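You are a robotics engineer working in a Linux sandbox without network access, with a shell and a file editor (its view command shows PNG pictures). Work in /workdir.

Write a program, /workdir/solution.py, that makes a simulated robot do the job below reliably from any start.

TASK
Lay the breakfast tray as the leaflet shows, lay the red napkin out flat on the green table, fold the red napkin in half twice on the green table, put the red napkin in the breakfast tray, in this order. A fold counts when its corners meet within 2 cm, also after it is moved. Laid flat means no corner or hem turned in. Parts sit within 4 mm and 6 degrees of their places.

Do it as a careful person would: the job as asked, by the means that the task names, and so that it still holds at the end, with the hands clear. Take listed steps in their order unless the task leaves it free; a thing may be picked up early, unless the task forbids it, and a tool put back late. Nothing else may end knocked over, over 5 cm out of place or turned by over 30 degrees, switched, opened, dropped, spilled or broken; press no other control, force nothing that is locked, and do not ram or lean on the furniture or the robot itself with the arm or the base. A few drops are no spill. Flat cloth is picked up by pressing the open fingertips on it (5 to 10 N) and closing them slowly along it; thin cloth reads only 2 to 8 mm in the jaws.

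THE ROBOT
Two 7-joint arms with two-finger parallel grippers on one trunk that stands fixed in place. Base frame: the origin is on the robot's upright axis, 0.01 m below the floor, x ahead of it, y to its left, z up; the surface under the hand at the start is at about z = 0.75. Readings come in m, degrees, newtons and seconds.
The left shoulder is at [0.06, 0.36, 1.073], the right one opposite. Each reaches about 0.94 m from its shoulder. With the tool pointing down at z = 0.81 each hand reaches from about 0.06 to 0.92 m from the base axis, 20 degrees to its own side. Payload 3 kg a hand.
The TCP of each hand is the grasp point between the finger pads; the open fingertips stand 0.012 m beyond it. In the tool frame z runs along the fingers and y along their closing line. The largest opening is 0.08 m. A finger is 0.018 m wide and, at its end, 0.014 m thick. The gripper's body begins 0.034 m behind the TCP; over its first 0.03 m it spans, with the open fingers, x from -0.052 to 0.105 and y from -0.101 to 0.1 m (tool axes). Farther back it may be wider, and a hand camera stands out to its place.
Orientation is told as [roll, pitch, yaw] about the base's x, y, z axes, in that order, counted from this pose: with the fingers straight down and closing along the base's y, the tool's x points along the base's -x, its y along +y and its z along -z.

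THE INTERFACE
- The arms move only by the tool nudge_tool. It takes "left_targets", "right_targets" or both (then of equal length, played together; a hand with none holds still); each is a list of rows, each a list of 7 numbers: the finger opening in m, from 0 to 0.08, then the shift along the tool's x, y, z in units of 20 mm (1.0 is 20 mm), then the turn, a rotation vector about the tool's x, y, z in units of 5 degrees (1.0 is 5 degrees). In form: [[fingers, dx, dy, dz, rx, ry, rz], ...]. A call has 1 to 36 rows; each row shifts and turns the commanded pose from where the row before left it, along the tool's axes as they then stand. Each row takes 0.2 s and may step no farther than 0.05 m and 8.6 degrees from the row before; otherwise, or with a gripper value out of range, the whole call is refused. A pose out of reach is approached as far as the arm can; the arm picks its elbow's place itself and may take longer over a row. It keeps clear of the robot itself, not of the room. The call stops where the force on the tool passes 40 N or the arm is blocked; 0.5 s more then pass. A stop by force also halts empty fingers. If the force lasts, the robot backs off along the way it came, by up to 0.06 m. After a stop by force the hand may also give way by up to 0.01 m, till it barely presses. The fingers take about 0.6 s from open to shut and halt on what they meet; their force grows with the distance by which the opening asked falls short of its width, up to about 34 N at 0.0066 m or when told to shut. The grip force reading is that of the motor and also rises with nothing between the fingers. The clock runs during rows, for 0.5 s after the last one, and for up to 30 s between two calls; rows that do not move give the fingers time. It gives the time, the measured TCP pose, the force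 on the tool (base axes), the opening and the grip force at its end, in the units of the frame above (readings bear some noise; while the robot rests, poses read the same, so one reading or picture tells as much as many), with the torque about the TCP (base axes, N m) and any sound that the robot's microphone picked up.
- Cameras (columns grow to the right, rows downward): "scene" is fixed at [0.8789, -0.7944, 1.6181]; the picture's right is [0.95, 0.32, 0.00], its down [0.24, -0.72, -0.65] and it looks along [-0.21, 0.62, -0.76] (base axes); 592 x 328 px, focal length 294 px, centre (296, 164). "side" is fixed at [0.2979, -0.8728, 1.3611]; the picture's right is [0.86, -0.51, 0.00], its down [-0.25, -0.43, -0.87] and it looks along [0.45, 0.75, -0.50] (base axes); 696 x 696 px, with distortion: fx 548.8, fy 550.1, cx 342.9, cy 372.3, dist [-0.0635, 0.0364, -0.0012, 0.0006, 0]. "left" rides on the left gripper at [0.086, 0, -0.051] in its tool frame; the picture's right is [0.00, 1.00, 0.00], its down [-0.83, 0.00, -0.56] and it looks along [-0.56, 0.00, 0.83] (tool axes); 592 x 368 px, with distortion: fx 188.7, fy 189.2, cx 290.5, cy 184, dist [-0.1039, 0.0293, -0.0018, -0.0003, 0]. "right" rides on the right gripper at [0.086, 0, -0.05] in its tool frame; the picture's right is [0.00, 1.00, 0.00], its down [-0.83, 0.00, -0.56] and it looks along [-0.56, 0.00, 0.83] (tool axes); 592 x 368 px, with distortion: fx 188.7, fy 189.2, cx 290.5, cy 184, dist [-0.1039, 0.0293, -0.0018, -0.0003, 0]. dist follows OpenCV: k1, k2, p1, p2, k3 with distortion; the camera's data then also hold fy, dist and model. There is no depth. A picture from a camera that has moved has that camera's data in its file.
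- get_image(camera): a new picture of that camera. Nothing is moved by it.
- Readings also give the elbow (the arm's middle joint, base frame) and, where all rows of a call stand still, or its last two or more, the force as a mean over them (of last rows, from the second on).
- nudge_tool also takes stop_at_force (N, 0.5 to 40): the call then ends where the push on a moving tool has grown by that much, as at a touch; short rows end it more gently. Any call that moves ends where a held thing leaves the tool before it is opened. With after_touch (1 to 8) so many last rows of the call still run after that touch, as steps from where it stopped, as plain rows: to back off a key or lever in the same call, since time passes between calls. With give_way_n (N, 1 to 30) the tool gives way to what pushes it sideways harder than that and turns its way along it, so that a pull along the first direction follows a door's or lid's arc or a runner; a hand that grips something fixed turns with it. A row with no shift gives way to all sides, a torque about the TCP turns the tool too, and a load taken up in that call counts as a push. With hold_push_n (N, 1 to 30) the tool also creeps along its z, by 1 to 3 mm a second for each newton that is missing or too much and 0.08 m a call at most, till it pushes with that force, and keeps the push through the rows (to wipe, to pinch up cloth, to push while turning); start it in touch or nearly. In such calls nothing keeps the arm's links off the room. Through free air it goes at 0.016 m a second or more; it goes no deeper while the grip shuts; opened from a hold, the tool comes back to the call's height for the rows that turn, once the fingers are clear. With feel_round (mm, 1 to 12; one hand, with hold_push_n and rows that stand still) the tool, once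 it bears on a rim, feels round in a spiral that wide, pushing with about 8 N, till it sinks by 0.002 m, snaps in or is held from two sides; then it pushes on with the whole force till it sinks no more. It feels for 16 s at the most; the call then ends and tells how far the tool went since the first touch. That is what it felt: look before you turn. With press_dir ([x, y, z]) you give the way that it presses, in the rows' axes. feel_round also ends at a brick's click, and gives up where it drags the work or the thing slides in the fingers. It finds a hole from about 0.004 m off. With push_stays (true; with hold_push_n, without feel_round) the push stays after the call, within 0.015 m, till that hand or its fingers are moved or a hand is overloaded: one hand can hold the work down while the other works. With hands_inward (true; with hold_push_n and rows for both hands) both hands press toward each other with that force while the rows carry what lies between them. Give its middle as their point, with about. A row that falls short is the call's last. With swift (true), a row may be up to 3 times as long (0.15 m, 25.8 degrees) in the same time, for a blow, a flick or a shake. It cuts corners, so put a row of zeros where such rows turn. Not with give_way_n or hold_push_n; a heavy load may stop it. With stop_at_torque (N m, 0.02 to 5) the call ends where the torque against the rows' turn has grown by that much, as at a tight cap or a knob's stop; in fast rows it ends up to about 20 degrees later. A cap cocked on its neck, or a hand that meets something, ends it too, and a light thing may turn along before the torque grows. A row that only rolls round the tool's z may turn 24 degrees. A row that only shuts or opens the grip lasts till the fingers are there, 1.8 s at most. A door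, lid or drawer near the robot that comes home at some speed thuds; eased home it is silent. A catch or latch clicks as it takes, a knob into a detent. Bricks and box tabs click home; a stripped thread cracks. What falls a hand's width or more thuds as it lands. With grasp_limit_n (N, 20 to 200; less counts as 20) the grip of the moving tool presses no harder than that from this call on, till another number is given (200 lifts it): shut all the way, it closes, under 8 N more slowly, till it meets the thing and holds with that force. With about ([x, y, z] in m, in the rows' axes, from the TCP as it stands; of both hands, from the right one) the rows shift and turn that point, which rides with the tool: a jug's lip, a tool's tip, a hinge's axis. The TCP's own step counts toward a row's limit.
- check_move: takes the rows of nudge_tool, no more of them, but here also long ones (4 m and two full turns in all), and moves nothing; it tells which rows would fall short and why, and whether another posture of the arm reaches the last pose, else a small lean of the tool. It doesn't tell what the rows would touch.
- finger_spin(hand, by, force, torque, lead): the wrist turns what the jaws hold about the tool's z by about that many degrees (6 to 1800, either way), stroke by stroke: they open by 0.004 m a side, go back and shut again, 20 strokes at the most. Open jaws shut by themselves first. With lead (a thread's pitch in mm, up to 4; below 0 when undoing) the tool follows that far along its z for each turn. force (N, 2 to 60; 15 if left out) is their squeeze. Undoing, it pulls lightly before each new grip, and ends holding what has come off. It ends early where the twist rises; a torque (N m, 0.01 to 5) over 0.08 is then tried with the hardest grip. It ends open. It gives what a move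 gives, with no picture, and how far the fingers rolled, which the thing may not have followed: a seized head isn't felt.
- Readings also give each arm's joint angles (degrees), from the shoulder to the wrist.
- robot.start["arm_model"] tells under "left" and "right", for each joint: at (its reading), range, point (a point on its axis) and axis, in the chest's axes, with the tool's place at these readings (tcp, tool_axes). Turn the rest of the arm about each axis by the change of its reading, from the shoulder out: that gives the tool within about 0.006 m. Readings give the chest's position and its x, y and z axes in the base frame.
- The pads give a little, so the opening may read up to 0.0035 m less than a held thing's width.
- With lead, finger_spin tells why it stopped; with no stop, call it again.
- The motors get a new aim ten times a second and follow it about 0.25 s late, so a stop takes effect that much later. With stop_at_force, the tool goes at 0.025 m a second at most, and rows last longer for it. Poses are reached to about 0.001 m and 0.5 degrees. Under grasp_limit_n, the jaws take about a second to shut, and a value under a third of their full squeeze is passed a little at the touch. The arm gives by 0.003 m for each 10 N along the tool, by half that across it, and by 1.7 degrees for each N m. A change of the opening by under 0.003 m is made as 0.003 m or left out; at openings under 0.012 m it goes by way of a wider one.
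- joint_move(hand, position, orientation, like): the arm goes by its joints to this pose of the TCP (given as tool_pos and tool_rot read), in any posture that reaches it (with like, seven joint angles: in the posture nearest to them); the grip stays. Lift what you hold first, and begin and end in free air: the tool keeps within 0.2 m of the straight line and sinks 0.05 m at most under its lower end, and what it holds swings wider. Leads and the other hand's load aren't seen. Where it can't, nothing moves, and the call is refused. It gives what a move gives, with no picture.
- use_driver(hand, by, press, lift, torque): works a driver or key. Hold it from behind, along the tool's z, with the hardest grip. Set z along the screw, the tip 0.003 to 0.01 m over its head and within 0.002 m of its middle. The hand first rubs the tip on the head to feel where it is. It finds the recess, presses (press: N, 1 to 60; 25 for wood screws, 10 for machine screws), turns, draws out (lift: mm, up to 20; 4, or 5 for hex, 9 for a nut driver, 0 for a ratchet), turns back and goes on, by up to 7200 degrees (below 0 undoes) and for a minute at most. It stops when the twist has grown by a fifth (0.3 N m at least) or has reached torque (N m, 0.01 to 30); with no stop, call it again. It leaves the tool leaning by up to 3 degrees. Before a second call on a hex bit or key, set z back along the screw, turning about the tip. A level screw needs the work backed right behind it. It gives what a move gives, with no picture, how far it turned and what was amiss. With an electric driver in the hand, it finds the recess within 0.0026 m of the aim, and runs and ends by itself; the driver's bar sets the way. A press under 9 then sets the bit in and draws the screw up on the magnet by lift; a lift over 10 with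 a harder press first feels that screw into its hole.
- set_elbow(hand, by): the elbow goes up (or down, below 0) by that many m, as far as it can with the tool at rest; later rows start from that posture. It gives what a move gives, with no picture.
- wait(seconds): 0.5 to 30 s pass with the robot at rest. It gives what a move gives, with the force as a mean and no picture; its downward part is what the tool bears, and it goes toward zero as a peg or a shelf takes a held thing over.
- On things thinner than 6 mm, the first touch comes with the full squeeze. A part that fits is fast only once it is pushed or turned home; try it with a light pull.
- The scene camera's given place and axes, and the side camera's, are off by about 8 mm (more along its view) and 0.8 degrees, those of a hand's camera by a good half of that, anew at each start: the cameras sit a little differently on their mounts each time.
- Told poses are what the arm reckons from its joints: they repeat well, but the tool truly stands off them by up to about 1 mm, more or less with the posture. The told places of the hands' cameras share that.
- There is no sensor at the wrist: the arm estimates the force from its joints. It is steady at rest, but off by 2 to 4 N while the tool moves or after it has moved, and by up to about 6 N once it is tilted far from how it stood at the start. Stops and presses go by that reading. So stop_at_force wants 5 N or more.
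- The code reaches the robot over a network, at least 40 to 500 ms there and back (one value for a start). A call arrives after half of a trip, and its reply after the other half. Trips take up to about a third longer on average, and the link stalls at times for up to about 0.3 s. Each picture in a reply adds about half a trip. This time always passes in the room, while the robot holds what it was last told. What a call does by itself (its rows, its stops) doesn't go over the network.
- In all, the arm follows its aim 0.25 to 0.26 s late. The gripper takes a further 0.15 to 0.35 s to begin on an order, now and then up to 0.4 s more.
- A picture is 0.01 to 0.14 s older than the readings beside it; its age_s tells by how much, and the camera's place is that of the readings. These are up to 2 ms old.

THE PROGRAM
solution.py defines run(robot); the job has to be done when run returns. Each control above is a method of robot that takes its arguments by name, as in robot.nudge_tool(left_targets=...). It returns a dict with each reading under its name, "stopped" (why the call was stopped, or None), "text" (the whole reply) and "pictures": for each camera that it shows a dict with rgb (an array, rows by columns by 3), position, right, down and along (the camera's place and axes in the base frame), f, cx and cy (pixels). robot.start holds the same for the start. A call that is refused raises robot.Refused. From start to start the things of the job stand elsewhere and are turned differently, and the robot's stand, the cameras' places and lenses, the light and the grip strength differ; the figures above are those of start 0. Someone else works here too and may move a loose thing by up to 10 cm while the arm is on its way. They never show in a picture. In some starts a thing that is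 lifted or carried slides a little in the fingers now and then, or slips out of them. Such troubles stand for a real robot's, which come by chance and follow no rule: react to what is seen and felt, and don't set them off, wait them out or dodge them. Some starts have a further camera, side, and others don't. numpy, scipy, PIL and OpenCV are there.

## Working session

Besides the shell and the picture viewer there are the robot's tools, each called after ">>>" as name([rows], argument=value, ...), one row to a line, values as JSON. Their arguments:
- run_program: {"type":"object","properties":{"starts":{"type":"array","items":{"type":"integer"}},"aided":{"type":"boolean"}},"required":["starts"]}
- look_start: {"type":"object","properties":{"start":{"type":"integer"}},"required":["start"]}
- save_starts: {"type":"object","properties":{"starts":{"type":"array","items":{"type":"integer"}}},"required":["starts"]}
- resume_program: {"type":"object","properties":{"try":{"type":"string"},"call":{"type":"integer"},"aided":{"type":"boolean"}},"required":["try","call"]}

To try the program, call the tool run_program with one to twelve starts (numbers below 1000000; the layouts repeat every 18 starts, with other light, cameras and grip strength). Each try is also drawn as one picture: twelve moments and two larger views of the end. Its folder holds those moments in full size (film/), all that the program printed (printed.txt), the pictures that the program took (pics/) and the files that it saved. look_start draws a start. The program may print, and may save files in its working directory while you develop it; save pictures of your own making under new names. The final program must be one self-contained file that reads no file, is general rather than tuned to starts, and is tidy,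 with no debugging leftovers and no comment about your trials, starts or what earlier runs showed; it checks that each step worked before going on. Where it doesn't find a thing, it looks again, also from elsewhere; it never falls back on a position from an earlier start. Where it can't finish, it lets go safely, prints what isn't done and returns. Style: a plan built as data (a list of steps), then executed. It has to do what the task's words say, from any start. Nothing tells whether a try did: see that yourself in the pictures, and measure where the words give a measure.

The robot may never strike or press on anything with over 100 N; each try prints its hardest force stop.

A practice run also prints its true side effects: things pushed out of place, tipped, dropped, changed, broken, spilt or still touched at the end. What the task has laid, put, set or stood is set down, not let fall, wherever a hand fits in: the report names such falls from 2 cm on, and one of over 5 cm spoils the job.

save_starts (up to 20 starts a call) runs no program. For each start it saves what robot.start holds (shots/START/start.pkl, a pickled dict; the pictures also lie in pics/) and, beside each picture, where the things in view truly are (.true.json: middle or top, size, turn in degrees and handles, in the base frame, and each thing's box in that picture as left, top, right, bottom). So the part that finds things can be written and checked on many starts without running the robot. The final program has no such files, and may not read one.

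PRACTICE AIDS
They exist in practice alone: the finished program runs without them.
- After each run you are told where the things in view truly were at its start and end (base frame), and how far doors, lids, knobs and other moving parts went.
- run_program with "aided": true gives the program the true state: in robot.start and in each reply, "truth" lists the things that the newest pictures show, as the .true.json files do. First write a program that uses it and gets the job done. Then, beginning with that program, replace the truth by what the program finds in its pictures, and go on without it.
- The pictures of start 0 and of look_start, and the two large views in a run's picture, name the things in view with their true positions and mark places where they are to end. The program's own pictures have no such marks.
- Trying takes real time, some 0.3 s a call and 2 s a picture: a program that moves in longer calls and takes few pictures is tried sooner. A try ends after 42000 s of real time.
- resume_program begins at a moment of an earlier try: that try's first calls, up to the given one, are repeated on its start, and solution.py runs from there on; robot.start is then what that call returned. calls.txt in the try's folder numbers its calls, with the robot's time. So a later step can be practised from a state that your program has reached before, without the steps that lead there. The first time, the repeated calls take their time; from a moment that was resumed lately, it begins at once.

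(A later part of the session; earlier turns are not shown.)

```bash
cd /workdir && wc -l src/*.py dev/*.py && cat build.sh
```

```text
   130 src/10_base.py
   129 src/20_shapes.py
   179 src/30_view.py
   179 src/40_world.py
   162 src/50_arms.py
   155 src/60_bench.py
   335 src/70_parts.py
   132 src/80_cloth.py
   213 src/85_lift.py
   299 src/90_napkin.py
    57 src/95_plan.py
    60 dev/base0.py
    86 dev/cd.py
    65 dev/debug.py
    24 dev/e1.py
    19 dev/e2.py
    20 dev/e3.py
    19 dev/e4.py
     4 dev/e5.py
     6 dev/e6.py
   101 dev/e7.py
    49 dev/e8.py
    73 dev/fx.py
    12 dev/r1.py
     6 dev/r2.py
    31 dev/r3.py
    36 dev/x.py
    21 dev/x_fold.py
  2602 total
#!/bin/sh
# build.sh [extra dev files]: concatenates src/*.py (+ dev files) into solution.py
cd /workdir && cat src/*.py "$@" > solution.py && cat src/*.py dev/debug.py > lib.py && python3 -m py_compile solution.py
```

```bash
cd /workdir && cat src/10_base.py src/50_arms.py
```

```text
"""Lay the breakfast tray, then spread the napkin, fold it twice and put it in the tray.

The job is the list PLAN at the end of this file. Lengths are in metres and angles in degrees.
A tool pose is [x, y, z, roll, pitch, yaw] as the robot reads it; a frame is a 4 x 4 matrix.
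"""
from collections import namedtuple
from contextlib import suppress
from copy import copy
from itertools import islice, product

import cv2
import numpy as np
from scipy import ndimage
from scipy.optimize import least_squares
from scipy.spatial.distance import cdist
from scipy.spatial.transform import Rotation

HANDS = ("left", "right")
UP = np.array([0.0, 0.0, 1.0])


class Setback(Exception):
    """An attempt did not work out; the step may be tried again."""


class Undone(Setback):
    """The napkin has to be laid out afresh."""


# ---------------------------------------------------------------- geometry

def norm(v):
    return np.linalg.norm(v, axis=-1)


def unit(v):
    return v / np.maximum(norm(v), 1e-12)[..., None]


def heading(angle):
    """The level unit vector that points that many degrees left of the base's x."""
    return np.array([np.cos(np.radians(angle)), np.sin(np.radians(angle)), 0.0])


def bearing(v):
    return np.degrees(np.arctan2(v[1], v[0]))


def wrapped(angle, middle=0.0, period=360.0):
    return (angle - middle + period / 2) % period - period / 2 + middle


def angle_between(a, b):
    return np.degrees(np.arccos(np.clip(np.sum(unit(a) * unit(b), -1), -1, 1)))


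def frame(rotation, origin):
    result = np.eye(4)
    result[:3, :3], result[:3, 3] = rotation, origin
    return result


def level_frame(origin, yaw=0.0, tilt=0.0):
    """A frame whose z leans by tilt toward the heading yaw."""
    return frame(Rotation.from_euler("yz", [tilt, yaw], degrees=True).as_matrix(), origin)


def shifted(start, by):
    """The frame moved by by[:3] and turned about its own origin by the rotation vector by[3:]."""
    turn = cv2.Rodrigues(np.radians(np.asarray(by[3:6], float)))[0]
    return frame(turn @ start[:3, :3], start[:3, 3] + by[:3])


def inverse(f):
    return frame(f[:3, :3].T, -f[:3, :3].T @ f[:3, 3])


def placed(f, points):
    return np.asarray(points, float) @ f[:3, :3].T + f[:3, 3]


def pose(position, yaw=0.0, lean=0.0, roll=0.0):
    """A tool pose. A positive lean tips the hand about its closing line, camera side up."""
    return np.array([*position, roll, lean, yaw], float)


def raised(p, by):
    result = np.array(p, float)
    result[2] += by
    return result


def at_height(p, z):
    return raised(p, z - p[2])


POINTING_DOWN = np.diag([-1.0, 1.0, -1.0])


def tool_frame(p):
    return frame(Rotation.from_euler("xyz", p[3:], degrees=True).as_matrix() @ POINTING_DOWN, p[:3])


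def tool_pose(f):
    return np.r_[f[:3, 3], Rotation.from_matrix(f[:3, :3] @ POINTING_DOWN).as_euler("xyz", degrees=True)]


def tipped(p, toward, angle):
    """The tool pose with its fingers swung by this angle from straight down toward a level direction."""
    return tool_pose(shifted(tool_frame(p), np.r_[0, 0, 0, angle * unit(np.cross(toward, UP))]))


def carried(p, motion):
    """The tool pose after a level motion, given as a frame."""
    return np.r_[placed(motion, p[:3]), p[3:5], p[5] + bearing(motion[:, 0])]


def box(xs, ys, zs, spacing=1.0):
    """A lattice of points that fills the box with these ranges."""
    axes = [np.linspace(a, b, int(abs(b - a) / spacing) + 2) for a, b in (xs, ys, zs)]
    return np.array(list(product(*axes)))


def circle(radius, z, count):
    """Points and counter-clockwise tangents of a level circle round the z axis."""
    a = np.linspace(0, 2 * np.pi, count, endpoint=False)
    return (np.c_[radius * np.cos(a), radius * np.sin(a), np.full(count, z)],
            np.c_[-np.sin(a), np.cos(a), np.zeros(count)])


# ---------------------------------------------------------------- moving the arms

ROW_TIME, MAX_ROWS = 0.2, 36
SIDE = {"left": 1.0, "right": -1.0}
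MIDDLE_YAW = {"left": -60.0, "right": 60.0}
WRIST_BEHIND_TCP, WRIST_OFFSET, WRIST_REACH = 0.207, 0.088, (0.235, 0.705)
# A posture is the range in which the elbow stands outward of the line to the hand, and joint angles like it.
ELBOW_UP, ELBOW_OUT = ((-0.03, 0.06), [5, 10, 5, 105, 0, 70]), ((0.08, 0.25), [-55, 35, 85, 105, -35, 80])
SQUEEZE = 21


def other(hand):
    return HANDS[1 - HANDS.index(hand)]


class Arms:
    """Moves the tools through poses given in the base frame, and takes the hands' pictures."""

    def __init__(self, robot):
        self.robot = robot
        self.state = robot.wait(seconds=0.5)
        self.aim = {hand: self.measured(hand) for hand in HANDS}
        self.gap = {hand: self.opening(hand) for hand in HANDS}
        self.mount = {}
        for hand in HANDS:
            picture = robot.get_image(camera=hand)["pictures"][hand]
            self.mount[hand] = Mount(inverse(tool_frame(self.aim[hand])) @ camera_frame(picture))
        chest = frame(np.array(self.state["chest axes"]).T, self.state["chest position"])
        self.shoulder = {"left": placed(chest, [0.06, 0.36, 0]), "right": placed(chest, [0.06, -0.36, 0])}

    def measured(self, hand):
        return self.unwound(hand, np.r_[self.state[hand + "_tool_pos"], self.state[hand + "_tool_rot"]])

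    def opening(self, hand):
        return float(np.clip(self.state[hand + "_finger_gap"], 0, OPEN))

    def shut(self, hand):
        """Shut the fingers gently; gives the width of what is between them."""
        self.jaws({hand: 0.0}, grasp_limit_n=SQUEEZE)
        return self.opening(hand)

    def force(self, hand):
        return np.array(self.state[hand + "_force"], float)

    @staticmethod
    def unwound(hand, p):
        """The pose with its yaw counted the way round that this wrist can turn."""
        return np.r_[p[:5], wrapped(p[5], MIDDLE_YAW[hand])]

    def outward(self, hand, p):
        """The level line from the shoulder to this point or pose."""
        return at_height(p[:3] - self.shoulder[hand], 0)

    def ease(self, hand, p):
        """About how far the pose lies within the arm's range; below zero it is out of reach."""
        tool = tool_frame(p)
        pointing = tool[:3, 2]
        flange = tool[:3, 3] - WRIST_BEHIND_TCP * pointing - self.shoulder[hand]
        outward = unit(flange - (flange @ pointing) * pointing)
        stretch = norm(flange - WRIST_OFFSET * outward)
        twist = np.degrees(np.arctan2(tool[:3, 1] @ outward, -tool[:3, 0] @ outward))
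        twist = abs(wrapped(twist + 45 * np.sign(MIDDLE_YAW[hand])))
        forearm = np.degrees(np.arccos(np.clip((stretch ** 2 + 0.0476) / (0.786 * stretch), -1, 1)))
        bend = angle_between(flange - WRIST_OFFSET * outward, pointing) - forearm - 12
        return min(stretch - WRIST_REACH[0], WRIST_REACH[1] - stretch, (145 - twist) / 500, (bend + 22) / 500)

    def gap_between(self, poses):
        """About how far the hands, the wrists and the forearms stay apart in these poses."""
        limbs = []
        for hand, p in poses.items():
            flange = placed(tool_frame(p), [0, 0, -WRIST_BEHIND_TCP])
            arm = level_frame(at_height(flange, 0), bearing(flange - self.shoulder[hand]))
            limbs.append(placed(arm, np.vstack([[0, 0, 0], box((-0.36, -WRIST_OFFSET), (-0.07, 0), (0, 0), 0.05)])))
        hands = [placed(tool_frame(p), HAND_BODY) for p in poses.values()]
        return min(cdist(*hands).min(), cdist(*limbs).min() - 0.11)

    def set_elbows(self, posture):
        """Undo the drift of the elbows, so that the forearms keep apart; the tools end where they are."""
        (least, most), joints = posture
        for hand, p in self.aim.items():
            outward = SIDE[hand] * heading(bearing(self.outward(hand, p)) + 90)
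            if not least < (self.state[hand + "_elbow"] - self.shoulder[hand]) @ outward < most:
                with suppress(self.robot.Refused):
                    self.state = self.robot.joint_move(hand=hand, position=p[:3].tolist(), orientation=p[3:].tolist(),
                                                       like=joints + [self.state[hand + "_joint angles"][6]])
                    self.aim[hand] = self.measured(hand)

    def steps(self, paths, speed):
        """For each hand, its aim and then one pose a row along its path; the hands keep time."""
        stops = {hand: [self.aim[hand]] + [self.unwound(hand, p) for p in path] for hand, path in paths.items()}
        legs = np.array([np.diff(way, axis=0) for way in stops.values()])
        rows = np.maximum(norm(legs[..., :3]) / (speed * ROW_TIME), abs(legs[..., 3:]).sum(-1) / 8.4)
        counts = np.maximum(np.ceil(rows.max(axis=0) - 1e-6), 1).astype(int)
        return {hand: np.vstack([way[0]] + [np.linspace(a, b, n + 1)[1:] for a, b, n in zip(way, way[1:], counts)])
                for hand, way in stops.items()}

    def rows(self, hand, poses):
        frames = [tool_frame(p) for p in poses]
        changes = [inverse(a) @ b for a, b in zip(frames, frames[1:])]
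        return [np.r_[self.gap[hand], change[:3, 3] / 0.02,
                      Rotation.from_matrix(change[:3, :3]).as_rotvec(degrees=True) / 5].tolist()
                for change in changes]

    def can_follow(self, paths):
        targets = {}
        for hand, poses in self.steps(paths, 0.24).items():
            some = np.unique(np.linspace(0, len(poses) - 1, MAX_ROWS).round().astype(int))
            targets[hand + "_targets"] = self.rows(hand, poses[some])
        return "would fall short" not in self.robot.check_move(**targets)["text"]

    def follow(self, paths, speed, **options):
        """Play the paths; gives why the robot stopped on the way, or None."""
        steps = self.steps(paths, speed)
        for first in range(0, len(next(iter(steps.values()))) - 1, MAX_ROWS):
            chunk = {hand: poses[first:first + MAX_ROWS + 1] for hand, poses in steps.items()}
            self.state = self.robot.nudge_tool(
                **{hand + "_targets": self.rows(hand, poses) for hand, poses in chunk.items()}, **options)
            arrived = [self.take_aim(hand, poses) for hand, poses in chunk.items()]
            if self.state["stopped"] or (not all(arrived) and "out of reach" in self.state["text"]):
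                return self.state["stopped"] or "the arm fell short"
        return None

    def take_aim(self, hand, poses):
        """Keep track of the commanded pose after a call; tells whether the tool got to the last pose."""
        now = self.measured(hand)
        miss = now - poses[-1]
        close = norm(miss[:3]) < 0.003 and norm(miss[3:]) < 1.5 and not self.state["stopped"]
        self.aim[hand] = poses[-1] + (0.15 if close else 1.0) * miss
        return norm(miss[:3]) < 0.012 and norm(miss[3:]) < 5

    def move(self, paths, speed=0.24, **options):
        stopped = self.follow(paths, speed, **options)
        if stopped:
            raise Setback(stopped)

    def go(self, hand, *poses, speed=0.24):
        self.move({hand: poses}, speed)

    def touch(self, hand, goal, force=6, speed=0.012):
        """Move toward the goal till the tool meets something; tells whether it did."""
        return self.follow({hand: [goal]}, speed, stop_at_force=force) is not None

    def jaws(self, gaps, rows=1, pause=0, slides=None, **options):
        """After a pause of rows, bring the fingers of these hands to these openings over so many rows,
        while the hands slide that far along their closing lines."""
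        targets = {}
        for hand, gap in gaps.items():
            table = np.zeros((pause + rows, 7))
            table[:, 0] = np.r_[[self.gap[hand]] * pause, np.linspace(self.opening(hand), gap, rows + 1)[1:]]
            table[pause:, 2] = slides[hand] / rows / 0.02 if slides else 0
            targets[hand + "_targets"] = table.tolist()
        self.state = self.robot.nudge_tool(**targets, **options)
        self.gap.update(gaps)
        self.aim.update({hand: self.measured(hand) for hand in slides or ()})

    def rest(self, seconds):
        self.state = self.robot.wait(seconds=seconds)

    def look(self, hand):
        return View(self.robot.get_image(camera=hand)["pictures"][hand], self.mount[hand], self.opening(hand))
```

```bash
cd /workdir && cat src/60_bench.py src/80_cloth.py
```

```text
# ---------------------------------------------------------------- the workplace

TALL, LOW, HEAP = 0.28, 0.02, 0.07
OVER_THINGS = 0.13
STANDPOINTS = [[(0.0, 0.0, 0.34), (0.09, 0.08, 0.34)],
               [(-0.06, -0.08, 0.3), (0.12, 0.0, 0.24)],
               [(-0.05, 0.14, 0.24), (0.12, 0.15, 0.24), (0.0, -0.12, 0.34)]]


class Bench:
    """The arms, and what is known of the table and of the things on it."""

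    def __init__(self, robot):
        self.robot, self.arms = robot, Arms(robot)
        self.table = self.table_half = self.tray = self.chart = self.heights = None
        self.views, self.parts, self.laid, self.tried = [], {}, set(), []
        self.napkin, self.creases = None, np.zeros(2)

    @property
    def top(self):
        return self.table[2, 3]

    def get_bearings(self):
        """Find the table and the tray, and calibrate the hands' cameras."""
        arms = self.arms
        if min(arms.gap.values()) < OPEN:
            arms.jaws(dict.fromkeys(HANDS, OPEN))
        first = [arms.look(hand) for hand in HANDS]
        scene = View(self.robot.get_image(camera="scene")["pictures"]["scene"])
        self.table, self.table_half = find_table(first + [scene], 0.75)
        views = self.look_from_above()
        for pair in zip(first, views):
            calibrate_on_pads(pair)
        self.table, self.table_half = find_table(views, self.top)
        tray = find_tray(views, Chart(views, self.table, self.table_half - 0.02, 0.003))
        views += self.look_at_tray(tray)
        self.tray = calibrate_on_tray(views, tray)
        if support(views[2:], tray_outline, self.tray)[0] < 0.3:
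            raise Setback("the tray could not be measured")
        self.table, self.table_half = find_table(views[:2], self.tray[2, 3])
        self.map_table(views[:2])

    def look_from_above(self, ahead=0.0, aside=0.0, height=0.34):
        x, y = min(self.table[0, 3] - 0.08, 0.56) + ahead, self.table[1, 3] + 0.02 + aside
        self.travel({hand: pose([x - (hand == "right") * max(ahead, 0), y + 0.24 * SIDE[hand], self.top + height],
                                0, 20) for hand in HANDS})
        return [self.arms.look(hand) for hand in HANDS]

    def look_at_tray(self, tray):
        views = []
        for point, yaw, lean in (([0.05, 0, 0.15], 0, 15), ([0.06, 0.05, 0.13], 60, 0)):
            self.arms.go("right", pose(placed(tray, point), bearing(tray[:, 0]) + yaw, lean))
            views.append(self.arms.look("right"))
        return views

    def survey(self, standpoints):
        """Look over the whole table, measure the tray and chart what stands where."""
        views = [view for standpoint in standpoints for view in self.look_from_above(*standpoint)]
        if support(views, tray_border, self.tray)[0] < 0.4:
            tray = find_tray(views, Chart(views, self.table, self.table_half - 0.02, 0.003))
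            tray[2, 3] = self.top
            self.note_tray(tray)
        close = self.look_at_tray(self.tray)
        for view, part in product(close, self.laid):
            view.ignore(placed(self.parts[part], part.skin))
        _, tray = best_shift(close, tray_outline, self.tray, square_of_shifts(0.006, 0.001))
        self.note_tray(refined(close, tray_outline, tray, [0.003, 0.003, 0, 0, 0, 1], (4, 2)))
        self.map_table(views)

    def note_tray(self, tray):
        for part in self.laid:
            self.parts[part] = tray @ inverse(self.tray) @ self.parts[part]
        self.tray = tray

    def map_table(self, views):
        """Chart the table: how high the tray, the leaflet and other things stand on it."""
        self.views = views
        self.chart = chart = Chart(views, self.table, self.table_half - 0.012, 0.003)
        in_tray = placed(inverse(self.tray), chart.points)[..., :2]
        self.on_tray = (abs(in_tray) < TRAY_HALF + 0.004).all(-1)
        hollow = (abs(in_tray - TRAY_BED[:2]) < TRAY_BED_HALF).all(-1)
        hollow |= np.any([norm(in_tray - well[:2]) < 0.004 for well in WELLS], axis=0)
        self.ground = np.select([hollow, self.on_tray], [TRAY_FLOOR, TRAY_TOP])
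        others = ndimage.binary_fill_holes(~chart.bare & ~chart.cloth & ~self.on_tray) & ~chart.cloth
        self.tall = others & (chart.distance_to(chart.opened(others, 0.05)) < 0.025)
        leaning = np.minimum(LOW + 3.2 * chart.cell * np.cumsum(self.tall, axis=0), TALL)
        low = chart.opened(others & chart.covered & (chart.distance_to(chart.cloth) > 0.025), 0.006)
        self.fixed = np.select([self.tall, low], [leaning, LOW], self.ground)
        self.note_heights()

    def note_heights(self, without=None):
        """Make the maps of what a hand must stay above: with a narrow and with a wide berth."""
        heights = self.fixed.astype(np.float32)
        for part, where in sorted(self.parts.items(), key=lambda item: item[0] is not without):
            skin = placed(where, part.skin)
            apart = norm((self.chart.points - where[:3, 3])[..., :2]) - norm((skin - where[:3, 3])[:, :2]).max()
            if part is not without:
                heights[apart < 0] = skin[:, 2].max() - self.top
            elif skin[:, 2].min() < self.top + 0.003:
                heights[(apart < 0.03) & ~self.tall & ~self.on_tray] = 0
        self.heights = [cv2.dilate(heights, cv2.getStructuringElement(cv2.MORPH_ELLIPSE, (n, n))) for n in (3, 7, 13)]

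    def clearance(self, points, berth=0):
        return (points[..., 2] - self.top - self.chart.read(self.heights[berth], points)).min()

    def room(self, hand, p):
        """By how much the pose is within reach and the hand's body clear of things."""
        return min(self.arms.ease(hand, p), self.clearance(placed(tool_frame(p), HAND_BODY), 1) - 0.008)

    def reaching(self, hand, point, yaw):
        """The pose at this point with the fingers down, or leaning no more than it takes to have room there."""
        upright, outward = pose(point, yaw), self.arms.outward(hand, point)
        if self.room(hand, upright) > 0.002:
            return upright
        poses = [pose(point, yaw, lean) for lean in sorted(range(-18, 25, 3), key=abs)]
        if point[2] > self.top + 0.09 and norm(outward) > 0.5:
            poses += [tipped(upright, outward, tilt) for tilt in range(3, 61, 3)]
        return max(poses, key=lambda p: min(self.room(hand, p), 0.004))

    def times_tried(self, p):
        """How often fingers have stood about like this of late, to no avail."""
        return sum(norm(q[:2] - p[:2]) < 0.025 and abs(wrapped(q[5] - p[5], 0, 180)) < 25 for q in self.tried)

    def aloft(self, hand, p, height):
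        """The pose raised to at least this height, and moved in or out as far as the arm needs there."""
        up, outward = at_height(p, max(p[2], self.top + height)), np.r_[unit(self.arms.outward(hand, p)), 0, 0, 0]
        return max((up + by * outward for by in (0, 0.02, -0.02, 0.04, -0.04)),
                   key=lambda q: min(self.arms.ease(hand, q), 0.005))

    def route(self, hand, goal, height):
        """Up, across and down to the goal, in a bow toward the robot if something tall is in the way."""
        start, goal = self.arms.aim[hand], self.arms.unwound(hand, goal)
        up, over = (self.aloft(hand, p, height) for p in (start, goal))
        for bow in (0.0, 0.06, 0.12, 0.2):
            back = np.r_[-bow * self.table[:3, 0], 0, 0, 0]
            way = [up, 0.8 * up + 0.2 * over + back, 0.2 * up + 0.8 * over + back, over]
            passed = np.vstack([np.linspace(a, b, 8)[1:] for a, b in zip(way, way[1:])])[2:-3]
            if self.heights is None or min(self.clearance(placed(tool_frame(p), HAND_BODY), 1) for p in passed) > 0:
                break
        return way + [goal]

    def travel(self, goals, height=OVER_THINGS, speed=0.24):
        self.arms.move({hand: self.route(hand, goal, height) for hand, goal in goals.items()}, speed)

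    def parked(self, hand):
        return pose([0.36, 0.54 * SIDE[hand], self.top + 0.34])

    def send(self, hand, goal, **options):
        """Bring one hand to the goal and the other one out of its way."""
        idle = other(hand)
        if norm(self.arms.aim[idle][:2] - goal[:2]) < 0.3:
            self.travel({idle: self.parked(idle)})
        self.travel({hand: goal, idle: self.parked(idle)}, **options)


# ---------------------------------------------------------------- seeing the napkin

NAPKIN = 0.364
EDGE_STEP = 0.002
SQUARE_ENOUGH = 0.3

# A corner's sides are the directions in which the outline leaves it: onward and backward.
# Its squareness, from 0 to 1, is how much it looks like one of the napkin's own corners lying flat.
Corner = namedtuple("Corner", "point sides squareness")
# A quadrangle's corners are front left, back left, back right and front right; each side follows its corner.
Quadrangle = namedtuple("Quadrangle", "corners sides stray")


def line_through(points):
    middle = points.mean(axis=0)
    direction = np.linalg.svd(points - middle, full_matrices=False)[2][0]
    return middle, direction * np.sign(direction @ (points[-1] - points[0]))


def crossing(first, second):
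    """Where two lines meet, each a point and a direction."""
    (a, along_a), (b, along_b) = first, second
    return a + along_a * np.linalg.lstsq(np.c_[along_a, -along_b], b - a, rcond=None)[0][0]


class Sheet:
    """The napkin's outline as it shows from above."""

    def __init__(self, bench, views):
        surface = shifted(bench.table, [0, 0, 0.002, 0, 0, 0])
        self.views = views
        self.chart = chart = Chart(views, surface, bench.table_half + 0.05, 0.002)
        red = chart.opened(chart.closest["red"] & ~chart.bare, 0.002)
        blurred = chart.closest["wood"] & (chart.distance_to(chart.bare) < 0.007) & (chart.distance_to(red) < 0.007)
        found = patches(ndimage.binary_fill_holes(~chart.opened(~(red | blurred), 0.004)))
        if not found or found[0].sum() * chart.cell ** 2 < 0.05 * NAPKIN ** 2:
            raise Setback("the napkin is nowhere to be seen")
        self.mask = found[0]
        self.middle = at_height(chart.points[self.mask].mean(axis=0), bench.top)
        self.edge = self.sharpened(self.traced())
        self.depth = chart.depth_in(self.mask)
        shade = np.log(chart.rgb[..., 0] + 10)
        self.creases = abs(cv2.GaussianBlur(shade, (0, 0), 1) - cv2.GaussianBlur(shade, (0, 0), 2))
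        angles = angle_between(*(np.roll(self.edge, k, axis=0) - self.edge for k in (14, -14)))
        peaks = (angles == ndimage.minimum_filter1d(angles, 21, mode="wrap")) & (angles < 150)
        corners = [self.corner_at(k) for k in np.flatnonzero(peaks)]
        self.corners = [c for c in corners if np.cross(*c.sides)[2] > 0]

    def traced(self):
        """Evenly spaced points counter-clockwise round the mask."""
        cells = cv2.findContours(self.mask.astype(np.uint8), cv2.RETR_EXTERNAL, cv2.CHAIN_APPROX_NONE)[0][0]
        loop = ndimage.gaussian_filter1d(self.chart.point(cells[:, 0, ::-1]), 1, axis=0, mode="wrap")
        run = np.r_[0, np.cumsum(norm(np.diff(loop, axis=0)))]
        return np.array([np.interp(np.arange(0, run[-1], EDGE_STEP), run, c) for c in loop.T]).T

    def sharpened(self, edge):
        """The outline moved to where the colour is midway between the napkin's and that of the ground."""
        out = np.cross(unit(np.roll(edge, -2, axis=0) - np.roll(edge, 2, axis=0)), UP)
        across = edge[:, None] + out[:, None] * np.linspace(-0.0075, 0.0075, 16)[:, None]
        r, g, _ = sample(self.chart.rgb, self.chart.cells(across)[..., ::-1]).T
        redness = (r - g) / (r + g + 10)
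        share = np.clip((redness - redness[-1] + 0.005) / (abs(redness[0] - redness[-1]) + 0.01), 0, 1)
        return edge + out * 0.016 * (share.mean(axis=0)[:, None] - 0.5)

    def corner_at(self, k):
        """The corner at this point of the outline, judged near its tip and, as that may be bent, farther off."""
        near = (norm(self.chart.points - self.edge[k]) < 0.08) & (self.depth > 0.009)
        roughness = max(np.percentile(self.creases[near], 95) - 0.015, 0) if near.any() else 0.1
        readings = []
        for first, last, trust in ((4, 24, 1.0), (18, 42, 0.75)):
            runs = [self.edge[(k + way * np.arange(first, last)) % len(self.edge)] for way in (1, -1)]
            lines = [line_through(run) for run in runs]
            meeting, sides = crossing(*lines), np.array([along for _, along in lines])
            waviness = max(norm(np.cross(run - middle, along)).max() for run, (middle, along) in zip(runs, lines))
            flaws = [(angle_between(*sides) - 90) / 18, norm(meeting - self.edge[k]) / (first * EDGE_STEP),
                     waviness / 0.006, roughness / 0.025]
            squareness = trust * np.exp(-norm(flaws) ** 2)
            if squareness > SQUARE_ENOUGH or not readings:
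                readings.append(Corner(meeting if squareness > SQUARE_ENOUGH else self.edge[k], sides, squareness))
        return max(readings, key=lambda corner: corner.squareness)

    def quadrangle(self, facing):
        """The four-sided figure closest to the outline, with its front about toward this heading."""
        rough, _ = self.chart.rectangle(self.mask)
        rough = level_frame(rough[:3, 3], wrapped(bearing(rough[:, 0]), facing, 90))
        tips = (placed(inverse(rough), self.edge) @ np.array([heading(a) for a in (45, 135, 225, 315)]).T).argmax(axis=0)
        starts, ends, strays = [], [], []
        for first, last in zip(tips, np.roll(tips, -1)):
            side = np.roll(self.edge, -first, axis=0)[8:max((last - first) % len(self.edge) - 8, 12)]
            middle, along = line_through(side)
            out = np.cross(along, UP)
            offsets = (side - middle) @ out
            starts.append((middle + out * np.median(offsets[:20]), along))
            ends.append((middle + out * np.median(offsets[-20:]), along))
            strays.append(abs(offsets).max())
        corners = np.array([crossing(starts[k], ends[k - 1]) for k in range(4)])
        return Quadrangle(corners, norm(np.roll(corners, -1, axis=0) - corners),
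                          max(*strays, *cdist(corners, self.edge).min(axis=1)))

    def pinch_site(self, point, yaw, gap):
        """The place nearest to the point where both open fingertips stand on the cloth, or None."""
        sites = point + square_of_shifts(0.09, 0.002)
        footprint = box((-0.011, 0.011), (-gap / 2 - 0.013, gap / 2 + 0.013), (0, 0), 0.05)[::2]
        depths = self.chart.read(self.depth, sites[:, None] + placed(level_frame([0, 0, 0], yaw), footprint))
        sites = sites[depths.min(axis=1) > 0.003]
        return sites[norm(sites - point).argmin()] if len(sites) else None


def is_rectangle(quadrangle, length, width, tolerance):
    return quadrangle.stray < tolerance and abs(quadrangle.sides - [length, width] * 2).max() < 1.5 * tolerance


def look_at_napkin(bench):
    """Look down from both sides on where the napkin was last; if it isn't there, find it and look again."""
    arms = bench.arms
    arms.gap.update(dict.fromkeys(HANDS, OPEN))
    yaw = bearing(bench.table[:, 0])
    for _ in range(3):
        if bench.napkin is None:
            views = [view for standpoint in STANDPOINTS[0] for view in bench.look_from_above(*standpoint)]
            bench.napkin = Sheet(bench, views).middle
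        expected, bench.napkin = bench.napkin, None
        above = np.r_[np.clip(expected[:2], (0.4, -0.13), (0.66, 0.16)), bench.top + 0.36]
        bench.travel({hand: bench.reaching(hand, above + 0.19 * side * heading(yaw + 90), yaw - 90 * side)
                      for hand, side in SIDE.items()})
        sheet = Sheet(bench, [arms.look(hand) for hand in HANDS])
        bench.napkin = sheet.middle
        if norm(sheet.middle - expected) < 0.12:
            return sheet
    raise Setback("the napkin does not stay where it is")
```

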